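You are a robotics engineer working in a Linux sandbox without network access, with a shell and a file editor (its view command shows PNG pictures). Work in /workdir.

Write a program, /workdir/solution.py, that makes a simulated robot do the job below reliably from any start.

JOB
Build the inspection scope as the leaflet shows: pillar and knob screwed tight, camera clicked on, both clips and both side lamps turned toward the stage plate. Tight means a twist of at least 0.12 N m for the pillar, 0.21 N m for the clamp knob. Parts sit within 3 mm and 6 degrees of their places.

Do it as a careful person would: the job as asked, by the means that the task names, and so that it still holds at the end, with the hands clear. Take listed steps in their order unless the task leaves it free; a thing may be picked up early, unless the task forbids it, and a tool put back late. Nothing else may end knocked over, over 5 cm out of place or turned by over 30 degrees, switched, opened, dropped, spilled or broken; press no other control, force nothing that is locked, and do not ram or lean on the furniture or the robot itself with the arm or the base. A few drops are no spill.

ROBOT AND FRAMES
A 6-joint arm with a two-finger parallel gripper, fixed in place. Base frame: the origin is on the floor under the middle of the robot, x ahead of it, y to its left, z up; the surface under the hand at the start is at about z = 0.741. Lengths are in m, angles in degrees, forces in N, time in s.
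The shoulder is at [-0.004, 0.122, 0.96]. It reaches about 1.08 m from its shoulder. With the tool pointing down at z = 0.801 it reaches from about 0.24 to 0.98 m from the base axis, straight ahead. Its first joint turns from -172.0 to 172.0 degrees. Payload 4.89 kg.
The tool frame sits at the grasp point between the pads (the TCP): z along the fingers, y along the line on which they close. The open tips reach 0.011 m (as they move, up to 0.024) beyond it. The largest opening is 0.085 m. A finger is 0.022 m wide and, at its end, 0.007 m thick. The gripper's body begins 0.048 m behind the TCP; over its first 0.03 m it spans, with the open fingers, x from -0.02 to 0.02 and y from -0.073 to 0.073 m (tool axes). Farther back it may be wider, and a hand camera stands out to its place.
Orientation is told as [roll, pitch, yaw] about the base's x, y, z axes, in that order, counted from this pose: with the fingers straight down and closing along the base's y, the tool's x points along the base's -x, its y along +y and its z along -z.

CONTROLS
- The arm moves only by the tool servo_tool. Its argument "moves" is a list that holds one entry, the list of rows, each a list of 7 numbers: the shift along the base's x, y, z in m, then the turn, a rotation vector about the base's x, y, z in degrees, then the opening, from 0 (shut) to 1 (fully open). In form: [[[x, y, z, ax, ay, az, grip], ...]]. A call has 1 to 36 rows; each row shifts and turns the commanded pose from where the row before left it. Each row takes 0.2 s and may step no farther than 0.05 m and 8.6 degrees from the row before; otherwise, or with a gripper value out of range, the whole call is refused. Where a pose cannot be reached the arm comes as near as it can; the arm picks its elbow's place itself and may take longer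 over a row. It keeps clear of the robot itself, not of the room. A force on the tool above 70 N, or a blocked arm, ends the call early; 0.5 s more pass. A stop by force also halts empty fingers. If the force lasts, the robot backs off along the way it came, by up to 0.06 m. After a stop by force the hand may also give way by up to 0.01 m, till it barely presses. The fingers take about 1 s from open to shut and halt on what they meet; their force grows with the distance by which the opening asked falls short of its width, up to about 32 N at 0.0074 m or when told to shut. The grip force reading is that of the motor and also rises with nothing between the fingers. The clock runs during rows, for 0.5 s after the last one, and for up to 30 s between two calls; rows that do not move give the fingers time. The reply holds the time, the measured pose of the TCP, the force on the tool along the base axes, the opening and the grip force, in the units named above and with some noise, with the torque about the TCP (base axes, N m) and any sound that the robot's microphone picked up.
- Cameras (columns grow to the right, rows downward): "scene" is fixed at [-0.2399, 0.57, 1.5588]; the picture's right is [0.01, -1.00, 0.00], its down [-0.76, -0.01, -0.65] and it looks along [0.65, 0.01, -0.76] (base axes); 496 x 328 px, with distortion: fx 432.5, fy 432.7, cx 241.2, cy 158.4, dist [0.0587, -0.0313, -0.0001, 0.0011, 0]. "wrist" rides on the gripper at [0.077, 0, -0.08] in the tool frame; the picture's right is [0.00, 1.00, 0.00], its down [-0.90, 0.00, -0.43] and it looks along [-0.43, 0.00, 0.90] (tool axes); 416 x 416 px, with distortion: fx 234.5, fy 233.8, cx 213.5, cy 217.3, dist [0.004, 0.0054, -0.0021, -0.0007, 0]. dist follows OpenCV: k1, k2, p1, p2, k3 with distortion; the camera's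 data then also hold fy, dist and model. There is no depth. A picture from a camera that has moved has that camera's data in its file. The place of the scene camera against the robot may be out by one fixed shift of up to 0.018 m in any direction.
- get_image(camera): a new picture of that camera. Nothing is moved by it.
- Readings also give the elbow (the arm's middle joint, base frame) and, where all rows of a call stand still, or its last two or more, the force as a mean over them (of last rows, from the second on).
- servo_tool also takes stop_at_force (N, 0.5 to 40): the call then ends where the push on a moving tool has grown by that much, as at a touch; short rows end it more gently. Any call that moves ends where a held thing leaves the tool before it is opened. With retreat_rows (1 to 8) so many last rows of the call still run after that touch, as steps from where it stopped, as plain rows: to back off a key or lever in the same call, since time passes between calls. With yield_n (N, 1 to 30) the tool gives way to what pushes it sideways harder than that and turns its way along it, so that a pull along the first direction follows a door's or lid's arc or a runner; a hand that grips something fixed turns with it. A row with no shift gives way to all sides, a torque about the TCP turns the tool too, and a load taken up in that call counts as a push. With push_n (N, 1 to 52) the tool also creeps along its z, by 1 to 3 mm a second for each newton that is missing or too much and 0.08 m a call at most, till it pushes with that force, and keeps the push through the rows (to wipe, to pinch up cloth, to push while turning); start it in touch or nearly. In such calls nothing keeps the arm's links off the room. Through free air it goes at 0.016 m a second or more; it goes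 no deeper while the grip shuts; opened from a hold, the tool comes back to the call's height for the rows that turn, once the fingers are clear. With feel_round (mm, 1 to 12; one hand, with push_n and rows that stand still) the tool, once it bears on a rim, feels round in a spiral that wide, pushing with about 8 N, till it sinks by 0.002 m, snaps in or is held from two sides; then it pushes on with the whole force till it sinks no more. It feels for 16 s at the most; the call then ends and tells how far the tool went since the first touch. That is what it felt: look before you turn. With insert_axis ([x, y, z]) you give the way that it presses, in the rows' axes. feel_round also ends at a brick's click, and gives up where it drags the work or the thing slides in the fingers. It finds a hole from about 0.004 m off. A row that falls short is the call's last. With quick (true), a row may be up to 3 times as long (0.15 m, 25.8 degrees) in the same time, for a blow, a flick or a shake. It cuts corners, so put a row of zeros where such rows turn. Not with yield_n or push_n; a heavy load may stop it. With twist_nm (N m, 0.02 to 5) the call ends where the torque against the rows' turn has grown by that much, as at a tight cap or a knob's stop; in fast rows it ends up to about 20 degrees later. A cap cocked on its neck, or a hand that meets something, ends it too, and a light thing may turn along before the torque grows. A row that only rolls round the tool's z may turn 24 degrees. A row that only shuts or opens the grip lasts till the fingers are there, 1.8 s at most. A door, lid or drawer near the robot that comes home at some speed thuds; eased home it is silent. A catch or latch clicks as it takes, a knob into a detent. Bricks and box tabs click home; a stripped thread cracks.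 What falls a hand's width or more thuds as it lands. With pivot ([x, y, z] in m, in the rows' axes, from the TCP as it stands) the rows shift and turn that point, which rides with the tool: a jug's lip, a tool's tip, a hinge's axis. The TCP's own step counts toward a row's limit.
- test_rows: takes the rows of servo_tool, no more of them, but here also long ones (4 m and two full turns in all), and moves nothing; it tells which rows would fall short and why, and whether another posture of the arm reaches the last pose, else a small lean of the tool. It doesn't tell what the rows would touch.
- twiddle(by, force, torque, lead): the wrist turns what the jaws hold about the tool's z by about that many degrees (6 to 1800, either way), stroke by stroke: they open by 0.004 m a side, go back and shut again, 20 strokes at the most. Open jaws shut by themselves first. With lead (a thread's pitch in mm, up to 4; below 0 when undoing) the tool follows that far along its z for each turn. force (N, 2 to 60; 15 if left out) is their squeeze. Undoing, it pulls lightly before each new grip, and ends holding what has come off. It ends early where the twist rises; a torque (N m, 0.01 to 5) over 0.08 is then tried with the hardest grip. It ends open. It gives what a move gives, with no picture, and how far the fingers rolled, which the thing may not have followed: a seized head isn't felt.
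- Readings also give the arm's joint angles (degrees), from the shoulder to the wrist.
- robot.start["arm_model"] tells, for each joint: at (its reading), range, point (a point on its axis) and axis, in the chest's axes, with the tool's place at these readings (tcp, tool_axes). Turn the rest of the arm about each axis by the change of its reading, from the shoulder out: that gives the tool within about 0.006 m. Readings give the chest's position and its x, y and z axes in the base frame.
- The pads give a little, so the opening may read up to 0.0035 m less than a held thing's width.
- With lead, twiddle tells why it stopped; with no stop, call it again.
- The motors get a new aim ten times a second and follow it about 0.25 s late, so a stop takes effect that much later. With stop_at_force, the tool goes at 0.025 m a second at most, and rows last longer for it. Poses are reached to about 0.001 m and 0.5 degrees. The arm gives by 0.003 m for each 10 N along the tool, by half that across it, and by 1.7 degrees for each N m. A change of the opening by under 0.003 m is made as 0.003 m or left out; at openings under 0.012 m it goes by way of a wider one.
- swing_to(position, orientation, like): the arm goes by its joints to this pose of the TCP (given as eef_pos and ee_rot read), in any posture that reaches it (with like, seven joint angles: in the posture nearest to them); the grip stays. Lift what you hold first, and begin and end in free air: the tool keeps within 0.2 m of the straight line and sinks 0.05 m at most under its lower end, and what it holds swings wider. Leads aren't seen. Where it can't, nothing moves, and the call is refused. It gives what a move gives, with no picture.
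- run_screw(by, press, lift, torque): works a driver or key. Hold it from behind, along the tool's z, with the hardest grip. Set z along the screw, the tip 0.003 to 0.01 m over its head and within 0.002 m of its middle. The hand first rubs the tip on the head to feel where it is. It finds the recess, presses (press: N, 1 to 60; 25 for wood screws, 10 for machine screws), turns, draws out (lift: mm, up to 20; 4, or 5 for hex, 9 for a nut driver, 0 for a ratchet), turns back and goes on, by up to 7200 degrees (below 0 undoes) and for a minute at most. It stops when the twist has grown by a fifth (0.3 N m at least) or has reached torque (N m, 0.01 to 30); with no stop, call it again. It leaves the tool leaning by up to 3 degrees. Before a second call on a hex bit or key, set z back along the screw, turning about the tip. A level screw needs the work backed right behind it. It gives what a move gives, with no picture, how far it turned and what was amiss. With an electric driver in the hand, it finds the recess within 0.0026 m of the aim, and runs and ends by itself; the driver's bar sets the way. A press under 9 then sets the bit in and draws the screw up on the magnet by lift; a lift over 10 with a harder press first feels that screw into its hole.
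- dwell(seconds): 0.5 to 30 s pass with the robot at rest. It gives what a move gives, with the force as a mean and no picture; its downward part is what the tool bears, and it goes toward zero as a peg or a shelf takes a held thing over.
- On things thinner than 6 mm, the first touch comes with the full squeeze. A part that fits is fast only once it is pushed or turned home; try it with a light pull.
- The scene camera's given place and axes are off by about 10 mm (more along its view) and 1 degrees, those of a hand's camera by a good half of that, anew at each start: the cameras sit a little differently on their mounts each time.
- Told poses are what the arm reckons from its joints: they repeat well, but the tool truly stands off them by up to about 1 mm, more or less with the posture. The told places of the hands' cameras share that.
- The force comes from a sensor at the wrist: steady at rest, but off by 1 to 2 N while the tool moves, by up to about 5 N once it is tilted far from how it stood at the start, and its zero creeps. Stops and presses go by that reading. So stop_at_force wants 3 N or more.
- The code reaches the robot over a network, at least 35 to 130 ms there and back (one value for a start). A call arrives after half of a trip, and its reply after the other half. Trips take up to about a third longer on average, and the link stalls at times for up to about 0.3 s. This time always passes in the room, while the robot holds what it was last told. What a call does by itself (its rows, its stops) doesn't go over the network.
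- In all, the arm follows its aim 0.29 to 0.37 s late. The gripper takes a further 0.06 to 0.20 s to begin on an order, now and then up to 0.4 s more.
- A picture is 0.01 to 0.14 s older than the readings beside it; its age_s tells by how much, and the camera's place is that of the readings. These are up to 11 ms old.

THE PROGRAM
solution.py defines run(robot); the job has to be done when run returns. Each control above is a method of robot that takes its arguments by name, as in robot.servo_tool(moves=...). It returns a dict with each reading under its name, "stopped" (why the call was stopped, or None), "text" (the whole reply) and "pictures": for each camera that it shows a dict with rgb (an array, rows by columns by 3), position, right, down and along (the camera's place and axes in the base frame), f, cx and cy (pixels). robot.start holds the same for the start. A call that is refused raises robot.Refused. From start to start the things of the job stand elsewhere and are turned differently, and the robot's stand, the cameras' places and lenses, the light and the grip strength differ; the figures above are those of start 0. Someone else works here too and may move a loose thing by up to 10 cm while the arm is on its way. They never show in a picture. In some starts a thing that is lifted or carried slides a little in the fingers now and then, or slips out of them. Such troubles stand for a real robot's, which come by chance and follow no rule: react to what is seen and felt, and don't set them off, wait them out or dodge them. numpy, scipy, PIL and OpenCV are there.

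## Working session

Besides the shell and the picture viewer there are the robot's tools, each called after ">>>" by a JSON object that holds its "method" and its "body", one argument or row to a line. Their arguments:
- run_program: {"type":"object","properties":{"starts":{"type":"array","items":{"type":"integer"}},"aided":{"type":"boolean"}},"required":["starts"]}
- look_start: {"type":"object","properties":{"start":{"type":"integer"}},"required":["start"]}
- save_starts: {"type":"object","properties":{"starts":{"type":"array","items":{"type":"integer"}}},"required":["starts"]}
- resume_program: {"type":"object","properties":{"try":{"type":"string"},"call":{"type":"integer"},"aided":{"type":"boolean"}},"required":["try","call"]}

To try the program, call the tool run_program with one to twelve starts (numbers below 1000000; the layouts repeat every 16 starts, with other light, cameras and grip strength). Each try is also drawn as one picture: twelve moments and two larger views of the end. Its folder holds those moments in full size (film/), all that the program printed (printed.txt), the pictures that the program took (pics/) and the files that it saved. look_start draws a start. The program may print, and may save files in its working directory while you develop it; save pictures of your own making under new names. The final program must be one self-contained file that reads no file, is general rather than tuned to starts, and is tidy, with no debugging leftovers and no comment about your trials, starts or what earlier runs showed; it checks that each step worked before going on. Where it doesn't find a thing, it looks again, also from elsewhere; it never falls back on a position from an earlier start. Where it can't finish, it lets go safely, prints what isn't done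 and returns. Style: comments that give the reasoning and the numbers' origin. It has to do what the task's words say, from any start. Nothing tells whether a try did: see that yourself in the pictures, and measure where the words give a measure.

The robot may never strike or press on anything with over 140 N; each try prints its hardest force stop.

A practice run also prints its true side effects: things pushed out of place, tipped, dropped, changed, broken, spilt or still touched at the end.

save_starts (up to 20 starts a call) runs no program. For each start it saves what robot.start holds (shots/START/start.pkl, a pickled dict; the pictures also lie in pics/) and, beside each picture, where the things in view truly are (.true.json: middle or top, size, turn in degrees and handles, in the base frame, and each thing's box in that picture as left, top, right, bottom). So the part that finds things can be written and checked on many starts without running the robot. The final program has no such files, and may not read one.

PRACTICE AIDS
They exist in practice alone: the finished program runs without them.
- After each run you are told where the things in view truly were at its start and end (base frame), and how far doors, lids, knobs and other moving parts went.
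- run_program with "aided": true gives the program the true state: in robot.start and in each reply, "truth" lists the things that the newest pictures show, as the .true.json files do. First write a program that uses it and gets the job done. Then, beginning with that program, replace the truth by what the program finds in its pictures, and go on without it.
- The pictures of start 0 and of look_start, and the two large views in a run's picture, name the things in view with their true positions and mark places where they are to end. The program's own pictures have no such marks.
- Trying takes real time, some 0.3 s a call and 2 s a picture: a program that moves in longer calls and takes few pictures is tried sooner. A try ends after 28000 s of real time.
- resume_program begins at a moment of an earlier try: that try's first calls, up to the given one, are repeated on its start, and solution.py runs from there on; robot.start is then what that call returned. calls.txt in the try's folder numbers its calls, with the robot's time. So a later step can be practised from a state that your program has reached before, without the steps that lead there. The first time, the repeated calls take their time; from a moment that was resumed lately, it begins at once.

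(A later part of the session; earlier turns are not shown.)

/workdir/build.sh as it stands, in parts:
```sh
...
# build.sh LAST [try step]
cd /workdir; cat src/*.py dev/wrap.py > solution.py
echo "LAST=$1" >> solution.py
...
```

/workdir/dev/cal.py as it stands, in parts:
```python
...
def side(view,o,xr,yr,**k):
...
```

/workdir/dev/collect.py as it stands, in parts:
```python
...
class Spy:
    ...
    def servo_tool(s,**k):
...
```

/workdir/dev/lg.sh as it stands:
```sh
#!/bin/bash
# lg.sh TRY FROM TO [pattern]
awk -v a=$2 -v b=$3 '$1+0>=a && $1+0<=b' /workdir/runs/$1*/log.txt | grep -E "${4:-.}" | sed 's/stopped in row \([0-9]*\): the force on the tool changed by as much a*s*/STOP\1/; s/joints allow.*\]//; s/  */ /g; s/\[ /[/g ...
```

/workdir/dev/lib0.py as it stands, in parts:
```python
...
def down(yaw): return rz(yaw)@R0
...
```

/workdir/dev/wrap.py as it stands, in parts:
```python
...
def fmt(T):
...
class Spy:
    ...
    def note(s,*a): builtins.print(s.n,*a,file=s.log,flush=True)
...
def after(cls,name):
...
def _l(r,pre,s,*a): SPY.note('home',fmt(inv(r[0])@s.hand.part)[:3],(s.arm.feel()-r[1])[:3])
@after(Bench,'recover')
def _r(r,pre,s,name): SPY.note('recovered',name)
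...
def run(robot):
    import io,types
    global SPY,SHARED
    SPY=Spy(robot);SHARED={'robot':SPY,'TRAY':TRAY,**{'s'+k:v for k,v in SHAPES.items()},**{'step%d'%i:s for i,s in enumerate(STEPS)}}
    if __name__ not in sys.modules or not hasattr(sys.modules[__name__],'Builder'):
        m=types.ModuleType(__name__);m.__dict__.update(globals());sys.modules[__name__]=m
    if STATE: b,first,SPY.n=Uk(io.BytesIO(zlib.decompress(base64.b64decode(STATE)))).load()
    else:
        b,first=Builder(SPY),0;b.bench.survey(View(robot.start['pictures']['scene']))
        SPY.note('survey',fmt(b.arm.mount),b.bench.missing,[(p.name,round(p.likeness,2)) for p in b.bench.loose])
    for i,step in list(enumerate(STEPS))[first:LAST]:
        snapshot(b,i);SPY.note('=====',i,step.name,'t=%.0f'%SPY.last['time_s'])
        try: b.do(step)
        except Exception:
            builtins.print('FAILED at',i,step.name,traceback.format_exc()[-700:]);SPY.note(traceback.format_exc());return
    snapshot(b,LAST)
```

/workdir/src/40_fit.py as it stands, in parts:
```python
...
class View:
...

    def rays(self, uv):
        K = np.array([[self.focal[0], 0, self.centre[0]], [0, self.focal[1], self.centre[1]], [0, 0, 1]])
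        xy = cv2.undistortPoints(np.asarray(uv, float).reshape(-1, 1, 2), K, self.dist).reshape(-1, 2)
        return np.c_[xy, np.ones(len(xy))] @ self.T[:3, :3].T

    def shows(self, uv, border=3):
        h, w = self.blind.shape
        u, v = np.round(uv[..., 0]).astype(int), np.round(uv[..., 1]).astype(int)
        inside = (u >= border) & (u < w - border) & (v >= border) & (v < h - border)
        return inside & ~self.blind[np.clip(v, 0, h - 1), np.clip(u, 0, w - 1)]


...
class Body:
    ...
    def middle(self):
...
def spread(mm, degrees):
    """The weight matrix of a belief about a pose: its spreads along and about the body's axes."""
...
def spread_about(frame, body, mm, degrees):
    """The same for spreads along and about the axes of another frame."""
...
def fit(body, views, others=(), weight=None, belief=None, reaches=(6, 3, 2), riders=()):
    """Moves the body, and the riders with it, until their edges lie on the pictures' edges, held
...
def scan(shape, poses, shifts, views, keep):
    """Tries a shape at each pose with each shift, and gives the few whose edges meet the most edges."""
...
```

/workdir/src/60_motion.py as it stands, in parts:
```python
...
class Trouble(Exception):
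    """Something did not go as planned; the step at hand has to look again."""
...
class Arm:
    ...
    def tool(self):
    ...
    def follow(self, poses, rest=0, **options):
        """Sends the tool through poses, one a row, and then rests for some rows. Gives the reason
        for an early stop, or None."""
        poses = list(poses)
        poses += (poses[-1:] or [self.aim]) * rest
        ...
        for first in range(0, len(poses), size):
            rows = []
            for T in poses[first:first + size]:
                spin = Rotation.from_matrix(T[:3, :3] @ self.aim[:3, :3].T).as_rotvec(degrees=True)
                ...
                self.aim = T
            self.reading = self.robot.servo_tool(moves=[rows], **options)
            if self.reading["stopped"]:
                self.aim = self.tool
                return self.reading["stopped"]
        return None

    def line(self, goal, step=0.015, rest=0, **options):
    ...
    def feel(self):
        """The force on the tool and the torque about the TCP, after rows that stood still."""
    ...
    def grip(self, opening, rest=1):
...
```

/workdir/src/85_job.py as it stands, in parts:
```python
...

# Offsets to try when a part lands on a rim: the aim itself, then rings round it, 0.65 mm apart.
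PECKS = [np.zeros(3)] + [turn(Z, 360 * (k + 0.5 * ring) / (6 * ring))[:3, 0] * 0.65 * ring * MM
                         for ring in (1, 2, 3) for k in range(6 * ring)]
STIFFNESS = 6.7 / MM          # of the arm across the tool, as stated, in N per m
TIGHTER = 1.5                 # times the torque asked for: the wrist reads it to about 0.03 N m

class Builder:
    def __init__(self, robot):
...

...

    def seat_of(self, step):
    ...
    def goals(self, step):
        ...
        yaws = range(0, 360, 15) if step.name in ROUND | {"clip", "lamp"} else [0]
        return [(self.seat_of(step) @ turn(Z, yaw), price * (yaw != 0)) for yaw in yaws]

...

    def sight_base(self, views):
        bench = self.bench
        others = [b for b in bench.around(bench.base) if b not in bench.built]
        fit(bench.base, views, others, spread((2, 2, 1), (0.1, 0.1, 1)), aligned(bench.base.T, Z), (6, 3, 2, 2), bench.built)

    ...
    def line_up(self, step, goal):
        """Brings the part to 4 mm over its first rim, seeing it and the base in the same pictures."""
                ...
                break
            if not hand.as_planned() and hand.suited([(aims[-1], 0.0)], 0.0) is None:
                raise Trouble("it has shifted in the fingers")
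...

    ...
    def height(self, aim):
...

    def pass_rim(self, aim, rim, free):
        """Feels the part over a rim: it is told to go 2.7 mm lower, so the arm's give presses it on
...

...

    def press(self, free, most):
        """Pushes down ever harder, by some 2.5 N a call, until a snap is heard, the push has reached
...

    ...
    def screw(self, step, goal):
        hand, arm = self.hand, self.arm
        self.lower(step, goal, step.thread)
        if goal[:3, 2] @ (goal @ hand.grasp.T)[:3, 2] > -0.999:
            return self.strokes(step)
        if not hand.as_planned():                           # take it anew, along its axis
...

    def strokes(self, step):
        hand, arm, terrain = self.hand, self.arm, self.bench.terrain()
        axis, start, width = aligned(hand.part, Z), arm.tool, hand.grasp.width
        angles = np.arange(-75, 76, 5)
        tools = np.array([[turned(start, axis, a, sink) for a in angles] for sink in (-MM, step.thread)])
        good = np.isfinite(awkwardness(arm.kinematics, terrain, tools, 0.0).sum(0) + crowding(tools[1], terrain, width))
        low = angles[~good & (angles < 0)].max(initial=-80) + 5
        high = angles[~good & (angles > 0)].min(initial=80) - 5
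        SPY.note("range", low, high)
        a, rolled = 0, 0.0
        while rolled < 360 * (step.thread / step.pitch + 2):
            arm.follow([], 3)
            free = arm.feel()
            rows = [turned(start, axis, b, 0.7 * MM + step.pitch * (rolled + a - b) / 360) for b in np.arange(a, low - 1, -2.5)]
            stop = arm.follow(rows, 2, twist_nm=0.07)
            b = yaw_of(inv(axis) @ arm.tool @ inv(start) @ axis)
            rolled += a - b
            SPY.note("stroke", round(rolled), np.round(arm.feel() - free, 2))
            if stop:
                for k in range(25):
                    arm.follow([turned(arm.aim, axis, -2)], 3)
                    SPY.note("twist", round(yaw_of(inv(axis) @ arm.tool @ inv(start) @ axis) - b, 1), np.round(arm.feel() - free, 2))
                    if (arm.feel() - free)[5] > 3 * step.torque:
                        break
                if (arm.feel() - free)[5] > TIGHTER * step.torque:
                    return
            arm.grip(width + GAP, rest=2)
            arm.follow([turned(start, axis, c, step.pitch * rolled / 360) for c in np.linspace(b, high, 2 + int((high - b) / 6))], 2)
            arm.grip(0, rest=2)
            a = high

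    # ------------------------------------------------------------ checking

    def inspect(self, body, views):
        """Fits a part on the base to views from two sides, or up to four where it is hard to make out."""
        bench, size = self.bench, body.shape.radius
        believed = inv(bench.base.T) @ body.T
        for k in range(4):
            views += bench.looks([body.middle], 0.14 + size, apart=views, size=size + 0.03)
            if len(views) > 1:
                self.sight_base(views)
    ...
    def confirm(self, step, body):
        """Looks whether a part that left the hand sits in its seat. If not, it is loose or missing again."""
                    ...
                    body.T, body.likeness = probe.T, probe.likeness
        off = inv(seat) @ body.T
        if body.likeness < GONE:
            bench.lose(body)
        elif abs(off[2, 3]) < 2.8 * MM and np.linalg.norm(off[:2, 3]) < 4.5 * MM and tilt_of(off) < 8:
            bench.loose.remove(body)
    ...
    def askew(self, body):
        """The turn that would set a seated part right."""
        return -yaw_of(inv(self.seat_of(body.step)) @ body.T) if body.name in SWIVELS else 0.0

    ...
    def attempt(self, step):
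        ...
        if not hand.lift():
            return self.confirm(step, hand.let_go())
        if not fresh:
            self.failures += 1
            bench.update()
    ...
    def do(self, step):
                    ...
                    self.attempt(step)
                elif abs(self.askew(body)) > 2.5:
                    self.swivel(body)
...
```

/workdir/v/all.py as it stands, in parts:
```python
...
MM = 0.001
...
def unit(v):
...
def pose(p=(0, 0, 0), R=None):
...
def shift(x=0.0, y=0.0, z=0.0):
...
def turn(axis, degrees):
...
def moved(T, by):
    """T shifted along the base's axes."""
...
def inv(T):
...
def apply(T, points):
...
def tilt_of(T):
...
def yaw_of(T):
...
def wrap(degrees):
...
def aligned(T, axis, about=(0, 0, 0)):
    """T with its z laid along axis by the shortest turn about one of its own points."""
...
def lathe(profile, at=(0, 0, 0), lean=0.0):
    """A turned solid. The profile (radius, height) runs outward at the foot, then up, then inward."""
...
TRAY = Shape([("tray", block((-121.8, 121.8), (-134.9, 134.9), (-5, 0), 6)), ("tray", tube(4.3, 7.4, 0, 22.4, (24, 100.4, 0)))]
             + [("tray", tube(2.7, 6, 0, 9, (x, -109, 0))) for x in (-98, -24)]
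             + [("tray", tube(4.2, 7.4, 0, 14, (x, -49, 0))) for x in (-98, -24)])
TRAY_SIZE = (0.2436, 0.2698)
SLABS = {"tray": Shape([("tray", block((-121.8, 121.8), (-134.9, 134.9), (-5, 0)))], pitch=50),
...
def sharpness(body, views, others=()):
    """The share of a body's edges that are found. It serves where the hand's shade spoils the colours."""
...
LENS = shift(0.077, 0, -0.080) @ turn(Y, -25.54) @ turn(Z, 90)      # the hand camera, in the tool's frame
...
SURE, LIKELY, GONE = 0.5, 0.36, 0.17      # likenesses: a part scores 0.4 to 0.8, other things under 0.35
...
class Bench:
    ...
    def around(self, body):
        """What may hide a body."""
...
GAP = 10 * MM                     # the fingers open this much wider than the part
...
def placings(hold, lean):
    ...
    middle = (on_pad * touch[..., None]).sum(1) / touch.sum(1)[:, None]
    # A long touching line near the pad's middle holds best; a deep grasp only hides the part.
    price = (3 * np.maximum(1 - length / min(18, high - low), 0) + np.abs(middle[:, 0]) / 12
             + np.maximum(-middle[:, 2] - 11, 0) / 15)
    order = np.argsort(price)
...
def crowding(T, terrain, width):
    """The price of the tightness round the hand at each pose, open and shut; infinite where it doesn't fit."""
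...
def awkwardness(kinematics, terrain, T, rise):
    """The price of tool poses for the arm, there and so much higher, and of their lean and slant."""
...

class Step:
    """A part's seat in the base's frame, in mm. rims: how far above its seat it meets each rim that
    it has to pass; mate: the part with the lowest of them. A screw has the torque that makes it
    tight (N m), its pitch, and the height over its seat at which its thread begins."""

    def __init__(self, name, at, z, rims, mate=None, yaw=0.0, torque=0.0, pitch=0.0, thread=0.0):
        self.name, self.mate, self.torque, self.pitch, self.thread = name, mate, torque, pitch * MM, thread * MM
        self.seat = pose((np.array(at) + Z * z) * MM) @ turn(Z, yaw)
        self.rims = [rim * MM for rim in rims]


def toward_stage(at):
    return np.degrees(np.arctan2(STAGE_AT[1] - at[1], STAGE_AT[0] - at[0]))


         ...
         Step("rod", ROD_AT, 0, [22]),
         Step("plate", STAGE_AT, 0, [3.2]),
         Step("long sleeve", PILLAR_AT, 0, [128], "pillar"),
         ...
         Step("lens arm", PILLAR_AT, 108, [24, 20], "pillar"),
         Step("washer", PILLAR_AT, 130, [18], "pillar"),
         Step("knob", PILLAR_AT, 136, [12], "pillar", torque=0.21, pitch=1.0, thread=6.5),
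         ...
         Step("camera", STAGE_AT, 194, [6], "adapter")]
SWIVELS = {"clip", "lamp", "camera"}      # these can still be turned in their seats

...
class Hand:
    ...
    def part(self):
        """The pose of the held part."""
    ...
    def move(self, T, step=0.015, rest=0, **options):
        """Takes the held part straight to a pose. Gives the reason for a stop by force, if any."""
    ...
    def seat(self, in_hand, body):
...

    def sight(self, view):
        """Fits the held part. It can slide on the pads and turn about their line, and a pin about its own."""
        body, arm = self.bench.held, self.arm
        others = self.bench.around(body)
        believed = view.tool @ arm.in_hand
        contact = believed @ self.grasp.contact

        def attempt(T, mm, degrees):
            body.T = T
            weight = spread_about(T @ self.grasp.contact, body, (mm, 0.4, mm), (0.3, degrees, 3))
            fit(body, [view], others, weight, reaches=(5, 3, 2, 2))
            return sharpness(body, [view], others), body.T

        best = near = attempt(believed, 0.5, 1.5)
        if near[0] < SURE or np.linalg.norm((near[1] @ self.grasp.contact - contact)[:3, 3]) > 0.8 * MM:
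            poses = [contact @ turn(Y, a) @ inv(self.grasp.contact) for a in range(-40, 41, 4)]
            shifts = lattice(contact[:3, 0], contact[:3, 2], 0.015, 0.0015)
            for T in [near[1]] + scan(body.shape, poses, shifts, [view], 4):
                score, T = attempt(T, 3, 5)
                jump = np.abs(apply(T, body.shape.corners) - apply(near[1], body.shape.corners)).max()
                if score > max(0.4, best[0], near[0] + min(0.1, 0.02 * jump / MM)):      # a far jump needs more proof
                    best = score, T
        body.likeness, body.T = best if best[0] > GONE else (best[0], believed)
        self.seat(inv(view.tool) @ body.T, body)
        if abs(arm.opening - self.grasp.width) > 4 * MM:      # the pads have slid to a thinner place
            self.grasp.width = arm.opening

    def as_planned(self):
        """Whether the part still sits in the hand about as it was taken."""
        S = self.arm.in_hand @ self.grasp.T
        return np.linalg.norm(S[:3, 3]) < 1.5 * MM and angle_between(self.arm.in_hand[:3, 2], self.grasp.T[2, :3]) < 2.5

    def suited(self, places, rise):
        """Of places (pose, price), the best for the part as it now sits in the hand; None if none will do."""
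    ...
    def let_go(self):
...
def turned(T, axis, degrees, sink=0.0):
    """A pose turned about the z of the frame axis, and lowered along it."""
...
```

View /workdir/v/a.png

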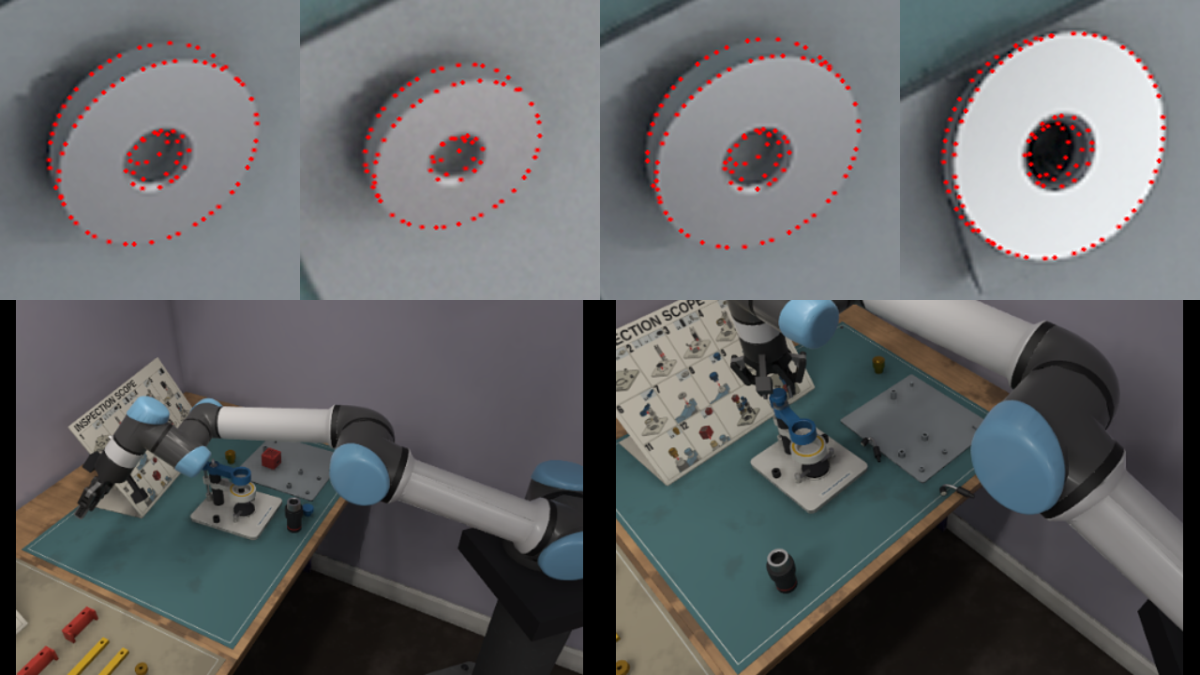

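```bash
cd /workdir && python - <<'E'
def sub(f,a,b):
    s=open(f).read(); assert a in s,(f,a); open(f,'w').write(s.replace(a,b,1))
def cut(f,a,b,new):
    s=open(f).read(); i=s.index(a); j=s.index(b,i+1); open(f,'w').write(s[:i]+new+s[j:])
sub('src/30_models.py','''for x in (-98, -24)])
TRAY_SIZE''','''for x in (-98, -24)]
             + [("tray", lathe([(0, 0), (4, 0), (4, top), (0, top)], at)) for top, at in ((12, (87.7, 100.4, 0)), (7, (88, -109, 0)))])
TRAY_SIZE''')
sub('src/70_grasp.py','''    # A long touching line near the pad's middle holds best; a deep grasp only hides the part.
    price = (3 * np.maximum(1 - length / min(18, high - low), 0) + np.abs(middle[:, 0]) / 12
''','''    # A long touching line near the pad's middle holds best; a deep grasp only hides the part. With
    # less than 6 mm the pads' rounded ends ride up on the chamfer and squeeze the part out.
    price = (3 * np.maximum(1 - length / min(18, high - low), 0) + 2 * np.maximum(6 - length, 0) + np.abs(middle[:, 0]) / 12
             + np.maximum(2.5 + on_pad[..., 2].min(1, where=touch, initial=0) / 2.5, 0) * 2
''')
cut('src/75_steps.py','class Step','def toward_stage','''class Step:
    """A part's seat in the base's frame, in mm. rims: how far above its seat it meets each rim that
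    it has to pass; mate: the part with the lowest of them. drop: a thin part may be let go this far
    over its seat, since the tips can't follow it down. A screw has the torque that makes it tight
    (N m), its pitch, and the height over its seat at which its thread begins."""

    def __init__(self, name, at, z, rims, mate=None, yaw=0.0, drop=0.0, torque=0.0, pitch=0.0, thread=0.0):
        self.name, self.mate, self.drop = name, mate, drop * MM
        self.torque, self.pitch, self.thread = torque, pitch * MM, thread * MM
        self.seat = pose((np.array(at) + Z * z) * MM) @ turn(Z, yaw)
        self.rims = [rim * MM for rim in rims]


''')
sub('src/75_steps.py','0, [3.2]),','0, [3.2], drop=3.5),')
sub('src/75_steps.py','[18], "pillar"),','[18], "pillar", drop=6),')
sub('src/75_steps.py','SWIVELS = {"clip", "lamp", "camera"}      # these can still be turned in their seats','''
# These can still be turned in their seats, and are if they are off by more than so many degrees:
# half the 6 allowed, or what moves an arm's ring by 2 mm.
SWIVELS = {"clip": 2.5, "lamp": 3, "camera": 3, "ring lamp": 1.5, "lens arm": 1.5}''')
cut('src/80_hand.py','    def sight(','    def as_planned','''    def sight(self, view):
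        """Fits the held part. One view tells little about depth, so the fit is held to what can happen:
        the part slides down the pads, turns about their line, and a pin turns about its own."""
        body, arm = self.bench.held, self.arm
        others = self.bench.around(body)
        believed = view.tool @ arm.in_hand
        contact = believed @ self.grasp.contact
        across = unit(np.cross(view.tool[:3, 1], Z))
        pads = pose(contact[:3, 3], np.c_[across, view.tool[:3, 1], np.cross(across, view.tool[:3, 1])])

        def attempt(T, mm, degrees):
            body.T = T
            weight = (spread_about(T @ inv(believed) @ pads, body, (0.4, 0.4, mm), np.inf)
                      + spread_about(T @ self.grasp.contact, body, np.inf, (0.3, degrees, 3)))
            fit(body, [view], others, weight, reaches=(5, 3, 2, 2))
            return sharpness(body, [view], others), body.T

        best = near = attempt(believed, 0.5, 1.5)
        if near[0] < SURE or np.linalg.norm((near[1] @ self.grasp.contact - contact)[:3, 3]) > 0.8 * MM:
            poses = [contact @ turn(Y, a) @ inv(self.grasp.contact) for a in range(-40, 41, 4)]
            shifts = np.arange(-0.02, 0.0121, MM)[:, None] * pads[:3, 2]
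            for T in [near[1]] + scan(body.shape, poses, shifts, [view], 4):
                score, T = attempt(T, 3, 5)
                jump = np.abs(apply(T, body.shape.corners) - apply(near[1], body.shape.corners)).max()
                if score > max(0.4, best[0], near[0] + min(0.12, 0.03 * jump / MM)):      # a far jump needs more proof
                    best = score, T
        body.likeness, body.T = best if best[0] > GONE else (best[0], believed)
        self.seat(inv(view.tool) @ body.T, body)
        if abs(arm.opening - self.grasp.width) > 4 * MM:      # the pads have slid to a thinner place
            self.grasp.width = arm.opening

''')
cut('src/85_job.py','# Offsets to try','STIFFNESS','')
sub('src/85_job.py','''class Builder:''','''def pecks(sight):
    """Offsets to try when a part lands on a rim, the likeliest first: a honeycomb finer than any
    chamfer is wide. A flat view leaves the aim less sure along the line of sight."""
    along = unit(sight * (1, 1, 0))
    doubt = 0.7 + 1.3 * (1 - sight[2] ** 2) ** 2
    grid = sorted(((i + j % 2 / 2, 0.87 * j) for i in range(-6, 7) for j in range(-4, 5)),
                  key=lambda p: np.hypot(p[0] / doubt, p[1] / 0.7))
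    return [(u * along + v * np.cross(Z, along)) * 0.9 * MM for u, v in grid[:37]]


class Builder:''')
sub('src/85_job.py','return [(self.seat_of(step) @ turn(Z, yaw), price','return [(self.seat_of(step) @ turn(Z, yaw) @ shift(z=step.drop), price')
sub('src/85_job.py','hand.suited([(aims[-1], 0.0)], 0.0)','hand.suited([(aims[-1] @ shift(z=step.drop + MM), 0.0)], 0.0)')
sub('src/85_job.py','''    def sight_base(self, views):
        bench = self.bench
''','''    def sight_base(self, views):
        """Refits the base with all that is on it; one view alone moves it less readily."""
        bench, mm = self.bench, 2 if len(views) > 1 else 0.5
''')
sub('src/85_job.py','spread((2, 2, 1), (0.1, 0.1, 1))','spread((mm, mm, mm / 2), (0.1, 0.1, mm / 2))')
cut('src/85_job.py','    def pass_rim(','    def press(','''    def pass_rim(self, aim, rim, free, depth=4 * MM):
        """Feels the part over a rim: it is told to go some 3 mm lower, so the arm's give presses it
        on with 10 N at most unless it goes in. Gives the aim at which it went in."""
        hand, arm = self.hand, self.arm
        landings = []
        for offset in pecks(unit((hand.part - arm.tool @ LENS)[:3, 3])):
            for _ in range(3):
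                at = moved(aim, offset)
                hand.move(moved(at, Z * (rim + 1.5 * MM)), 0.002, rest=1)
                hand.move(moved(at, Z * (rim - depth)), 0.001, rest=4)
                force = (arm.feel() - free)[:3]
                if force[2] < 2.5:
                    return moved(at, force * (1, 1, 0) / STIFFNESS)
                landings.append(self.height(aim))
                rim, depth = max(landings[-3:]), 3 * MM
                hand.move(moved(at, Z * (rim + 1.5 * MM)), 0.002)
                if np.linalg.norm(force[:2]) < 0.35 * force[2] and landings[-1] > rim - 0.6 * MM:
                    break
                offset = offset + unit(force * (1, 1, 0)) * 0.5 * MM      # a chamfer points the way
        raise Trouble("it doesn't go in")

    def lower(self, step, goal, floor):
        """Feels the part in, and down until it bears at about a height over its seat. Gives its aim
        and what the wrist reads in free air."""
        hand, arm = self.hand, self.arm
        aims = self.line_up(step, goal)
        free, aim = arm.feel(), aims[0]
        for aim, rim in zip(aims, step.rims):
            if rim > floor + step.drop + 5 * MM:
                aim = self.pass_rim(aim, rim, free)
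        for _ in range(4):
            near = floor + step.drop + 0.004
            if self.height(aim) < near + 0.002 or not hand.move(aim @ shift(z=near), 0.003, 2, stop_at_force=8):
                hand.move(aim @ shift(z=floor - 0.004), 0.0008, rest=3, stop_at_force=6)
            if self.height(aim) < floor + step.drop + 2.2 * MM:
                return aim, free
            aim = self.pass_rim(aim, self.height(aim), free, 3 * MM)
        raise Trouble("it doesn't go home")

''')
cut('src/85_job.py','    def strokes(','    # ------------------------------------------------------------ checking','''    def strokes(self, step):
        """Screws with a leaning tool, where the arm can't stand it straight: the hand swings round the
        screw's axis, and takes hold anew for each stroke. The axis is known to a millimetre only, which
        would drag the base; so at each of its halts the hand learns to give way to the side."""
        hand, arm, terrain = self.hand, self.arm, self.bench.terrain()
        axis, start, width = aligned(hand.part, Z), arm.tool, hand.grasp.width
        angles = np.arange(-75, 76, 15)
        tools = np.array([[turned(start, axis, a, sink) for a in angles] for sink in (-MM, step.thread)])
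        good = np.isfinite(awkwardness(arm.kinematics, terrain, tools, 0.0).sum(0) + crowding(tools[1], terrain, width))
        low = angles[~good & (angles < 0)].max(initial=-90) + 15
        high = angles[~good & (angles > 0)].min(initial=90) - 15
        if high - low < 30:
            raise Trouble("the hand has no room to swing")
        give = np.zeros((len(angles), 3))

        def swing(a, b, sink):
            arm.follow([moved(turned(start, axis, c, sink), [np.interp(c, angles, g) for g in give.T])
                        for c in np.linspace(a, b, 2 + int(abs(b - a) / 6))[1:]], rest=3)

        a, rolled, free, twists, tight = 0, 0, [self.free], [0.0], []
        while rolled < 360 * (step.thread / step.pitch + 2.5):
            if a <= low:
                arm.grip(width + GAP, rest=2)
                free.append(arm.feel())
                swing(a, high, step.pitch * rolled / 360 - 0.5 * MM)
                free.append(arm.feel())
                arm.grip(0, rest=2)
                a = high
            by = min(a - low, 4 if max(twists[-2:]) > 0.07 else 15)      # the twist grows by 0.01 N m a degree
            swing(a, a - by, step.pitch * (rolled + by) / 360 + 0.3 * MM)
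            a, rolled = a - by, rolled + by
            force, torque = np.split(arm.feel() - np.median(free[-6:], axis=0), 2)
            twists.append((torque + np.cross((arm.tool - axis)[:3, 3], force))[2])
            k = np.abs(angles - a).argmin()
            give[slice(k, k + 1) if len(free) > 3 else slice(0, k + 1) if a > low else k] += 0.7 * force * (1, 1, 0) / STIFFNESS
            SPY.note("stroke", rolled, a, np.round(force, 1), round(twists[-1], 2))
            tight += twists[-1:] * bool(twists[-1] > 1.15 * step.torque)
            if len(tight) > 1 and tight[-1] > TIGHTER * step.torque or len(tight) > 12:      # or the pads slip
                return
        raise Trouble("it doesn't get tight")

''')
sub('src/85_job.py','''        self.lower(step, goal, step.thread)
        if goal[:3, 2] @ (goal @ hand.grasp.T)[:3, 2] > -0.999:
            return self.strokes(step)''','''        _, free = self.lower(step, goal, step.thread)
        if hand.grasp.T[2, 2] > -0.999:
            return self.strokes(step, free)''')
sub('src/85_job.py','def strokes(self, step):','def strokes(self, step, free):')
sub('src/85_job.py','[self.free]','[free]')
sub('src/85_job.py','''        self.confirm(step, hand.let_go())

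    def do(''','''        body = hand.let_go()
        body.T = moved(body.T, Z * (self.seat_of(step) - body.T)[2, 3])
        self.confirm(step, body)

    def do(''')
sub('src/85_job.py','''and tilt_of(off) < 8:''','''and tilt_of(off) < lean:''')
sub('src/85_job.py','''        off = inv(seat) @ body.T
''','''        # The arms droop by 3 degrees until the knob is tight; a plate that lies on its rim leans by 3.
        off, lean = inv(seat) @ body.T, 1.8 if step.name == "plate" else 7
''')
sub('src/85_job.py','elif abs(self.askew(body)) > 2.5:','elif abs(self.askew(body)) > SWIVELS.get(step.name, 360):')
sub('src/85_job.py','''        return -yaw_of(inv(self.seat_of(body.step)) @ body.T) if body.name in SWIVELS else 0.0''','''        return -yaw_of(inv(self.seat_of(body.step)) @ body.T)''')
sub('src/60_motion.py','''            self.reading = self.robot.servo_tool(moves=[rows], **options)
''','''            try:
                self.reading = self.robot.servo_tool(moves=[rows], **options)
            except self.robot.Refused as refusal:
                self.aim = before
                raise Trouble(str(refusal)) from None
''')
sub('src/60_motion.py','            rows = []\n            for T in poses[first','            rows, before = [], self.aim\n            for T in poses[first')
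s=open('src/40_fit.py').read()
a=s.index('    def rays('); b=s.index('    def shows(')
open('src/40_fit.py','w').write(s[:a]+s[b:])
sub('dev/wrap.py',"@after(Bench,'recover')","""@after(Builder,'inspect')
def _i(r,pre,s,body,views):
    if body.name=='lens arm' and hasattr(body,'step'): SPY.note('inspect arm',fmt(inv(s.seat_of(body.step))@body.T))
@after(Bench,'recover')""")
sub('dev/wrap.py',"traceback.format_exc()[-700:]","traceback.format_exc().strip().split('\\n')[-1]")
E
cat src/*.py > v/all.py; python dev/undef.py v/all.py | grep -v "unused local"; sed -i 's#/workdir/runs/$1\*/log.txt#/workdir/runs/$1/log.txt#' dev/lg.sh; cat dev/t21.py
```

```text
undefined SPY strokes
unused globals ['run']
unused attrs set() {'__init__'}
exec(open('/workdir/dev/offline.py').read())
for k in map(int,sys.argv[1:]):
    B=bench_of(k);out=[];t0=time.time();K=B.arm.kinematics
    for st in STEPS:
        bs=[b for b in B.loose if b.name==st.name]
        if not bs: continue
        b=bs[0];seat=B.base.T@st.seat
        yaws=range(0,360,15) if st.name in ROUND or st.swivels else [0]
        goals=[(seat@turn(Z,a),1.0*(st.swivels and a!=0)) for a in yaws];o=[]
        for _ in range(3):
            g,final=plan_move(K,B.terrain(b),B.mat,b,goals,st.rims[0]+.02,bool(st.screw))
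            if not g: o.append('NONE');break
            o.append('%.1f(%d/%d%s)'%(g.cost,tilt_of(b.T@g.T@DOWN),tilt_of(g.goal@g.T@DOWN),' t' if final and st.swivels and turn_between(g.goal,seat)>1 else ''));b.T=g.goal
            if final: break
        if not g or len(o)>1 or g.cost>4: out.append(st.name+' '+'>'.join(o))
        B.loose.remove(b);b.T=seat;B.built.append(b)
    print(k,', '.join(out),'%.0fs'%(time.time()-t0),flush=True)
```

```bash
cd /workdir && wc -l src/*.py dev/*.py build.sh && cat build.sh && cat dev/lg.sh
```

```text
    98 src/10_geometry.py
   132 src/20_shapes.py
    69 src/30_models.py
   207 src/40_fit.py
   273 src/45_find.py
   158 src/50_arm.py
    55 src/55_terrain.py
   206 src/60_motion.py
    49 src/62_calibrate.py
   281 src/65_bench.py
   234 src/70_grasp.py
    39 src/75_steps.py
   171 src/80_hand.py
   374 src/85_job.py
    64 dev/cal.py
    74 dev/collect.py
    14 dev/data.py
    18 dev/fake.py
    50 dev/lib0.py
    18 dev/offline.py
    31 dev/shapefit.py
    29 dev/sheet.py
     9 dev/t1.py
     9 dev/t10.py
    13 dev/t11.py
    38 dev/t12.py
    17 dev/t13.py
    20 dev/t14.py
    34 dev/t15.py
    10 dev/t16.py
    25 dev/t17.py
    12 dev/t18.py
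    32 dev/t19.py
    15 dev/t2.py
    12 dev/t20.py
    17 dev/t21.py
     9 dev/t22.py
    45 dev/t3.py
    23 dev/t4.py
     9 dev/t5.py
    14 dev/t6.py
    44 dev/t7.py
     7 dev/t8.py
    32 dev/t9.py
    15 dev/undef.py
    18 dev/vis.py
    98 dev/wrap.py
     6 build.sh
  3227 total
#!/bin/bash
# build.sh LAST [try step]
cd /workdir; cat src/*.py dev/wrap.py > solution.py
echo "LAST=$1" >> solution.py
if [ -n "$2" ]; then f=$(ls runs/$2*/state_$(printf %02d $3).txt); echo "STATE='$(cut -d' ' -f2 $f)'" >> solution.py; echo "resume $(dirname $f) call $(cut -d' ' -f1 $f)"; else echo "STATE=None" >> solution.py; fi
python -c "import ast;ast.parse(open('solution.py').read())"
#!/bin/bash
# lg.sh TRY FROM TO [pattern]
awk -v a=$2 -v b=$3 '$1+0>=a && $1+0<=b' /workdir/runs/$1/log.txt | grep -E "${4:-.}" | sed 's/stopped in row \([0-9]*\): the force on the tool changed by as much a*s*/STOP\1/; s/joints allow.*\]//; s/  */ /g; s/\[ /[/g' | cut -c1-${5:-140}
```

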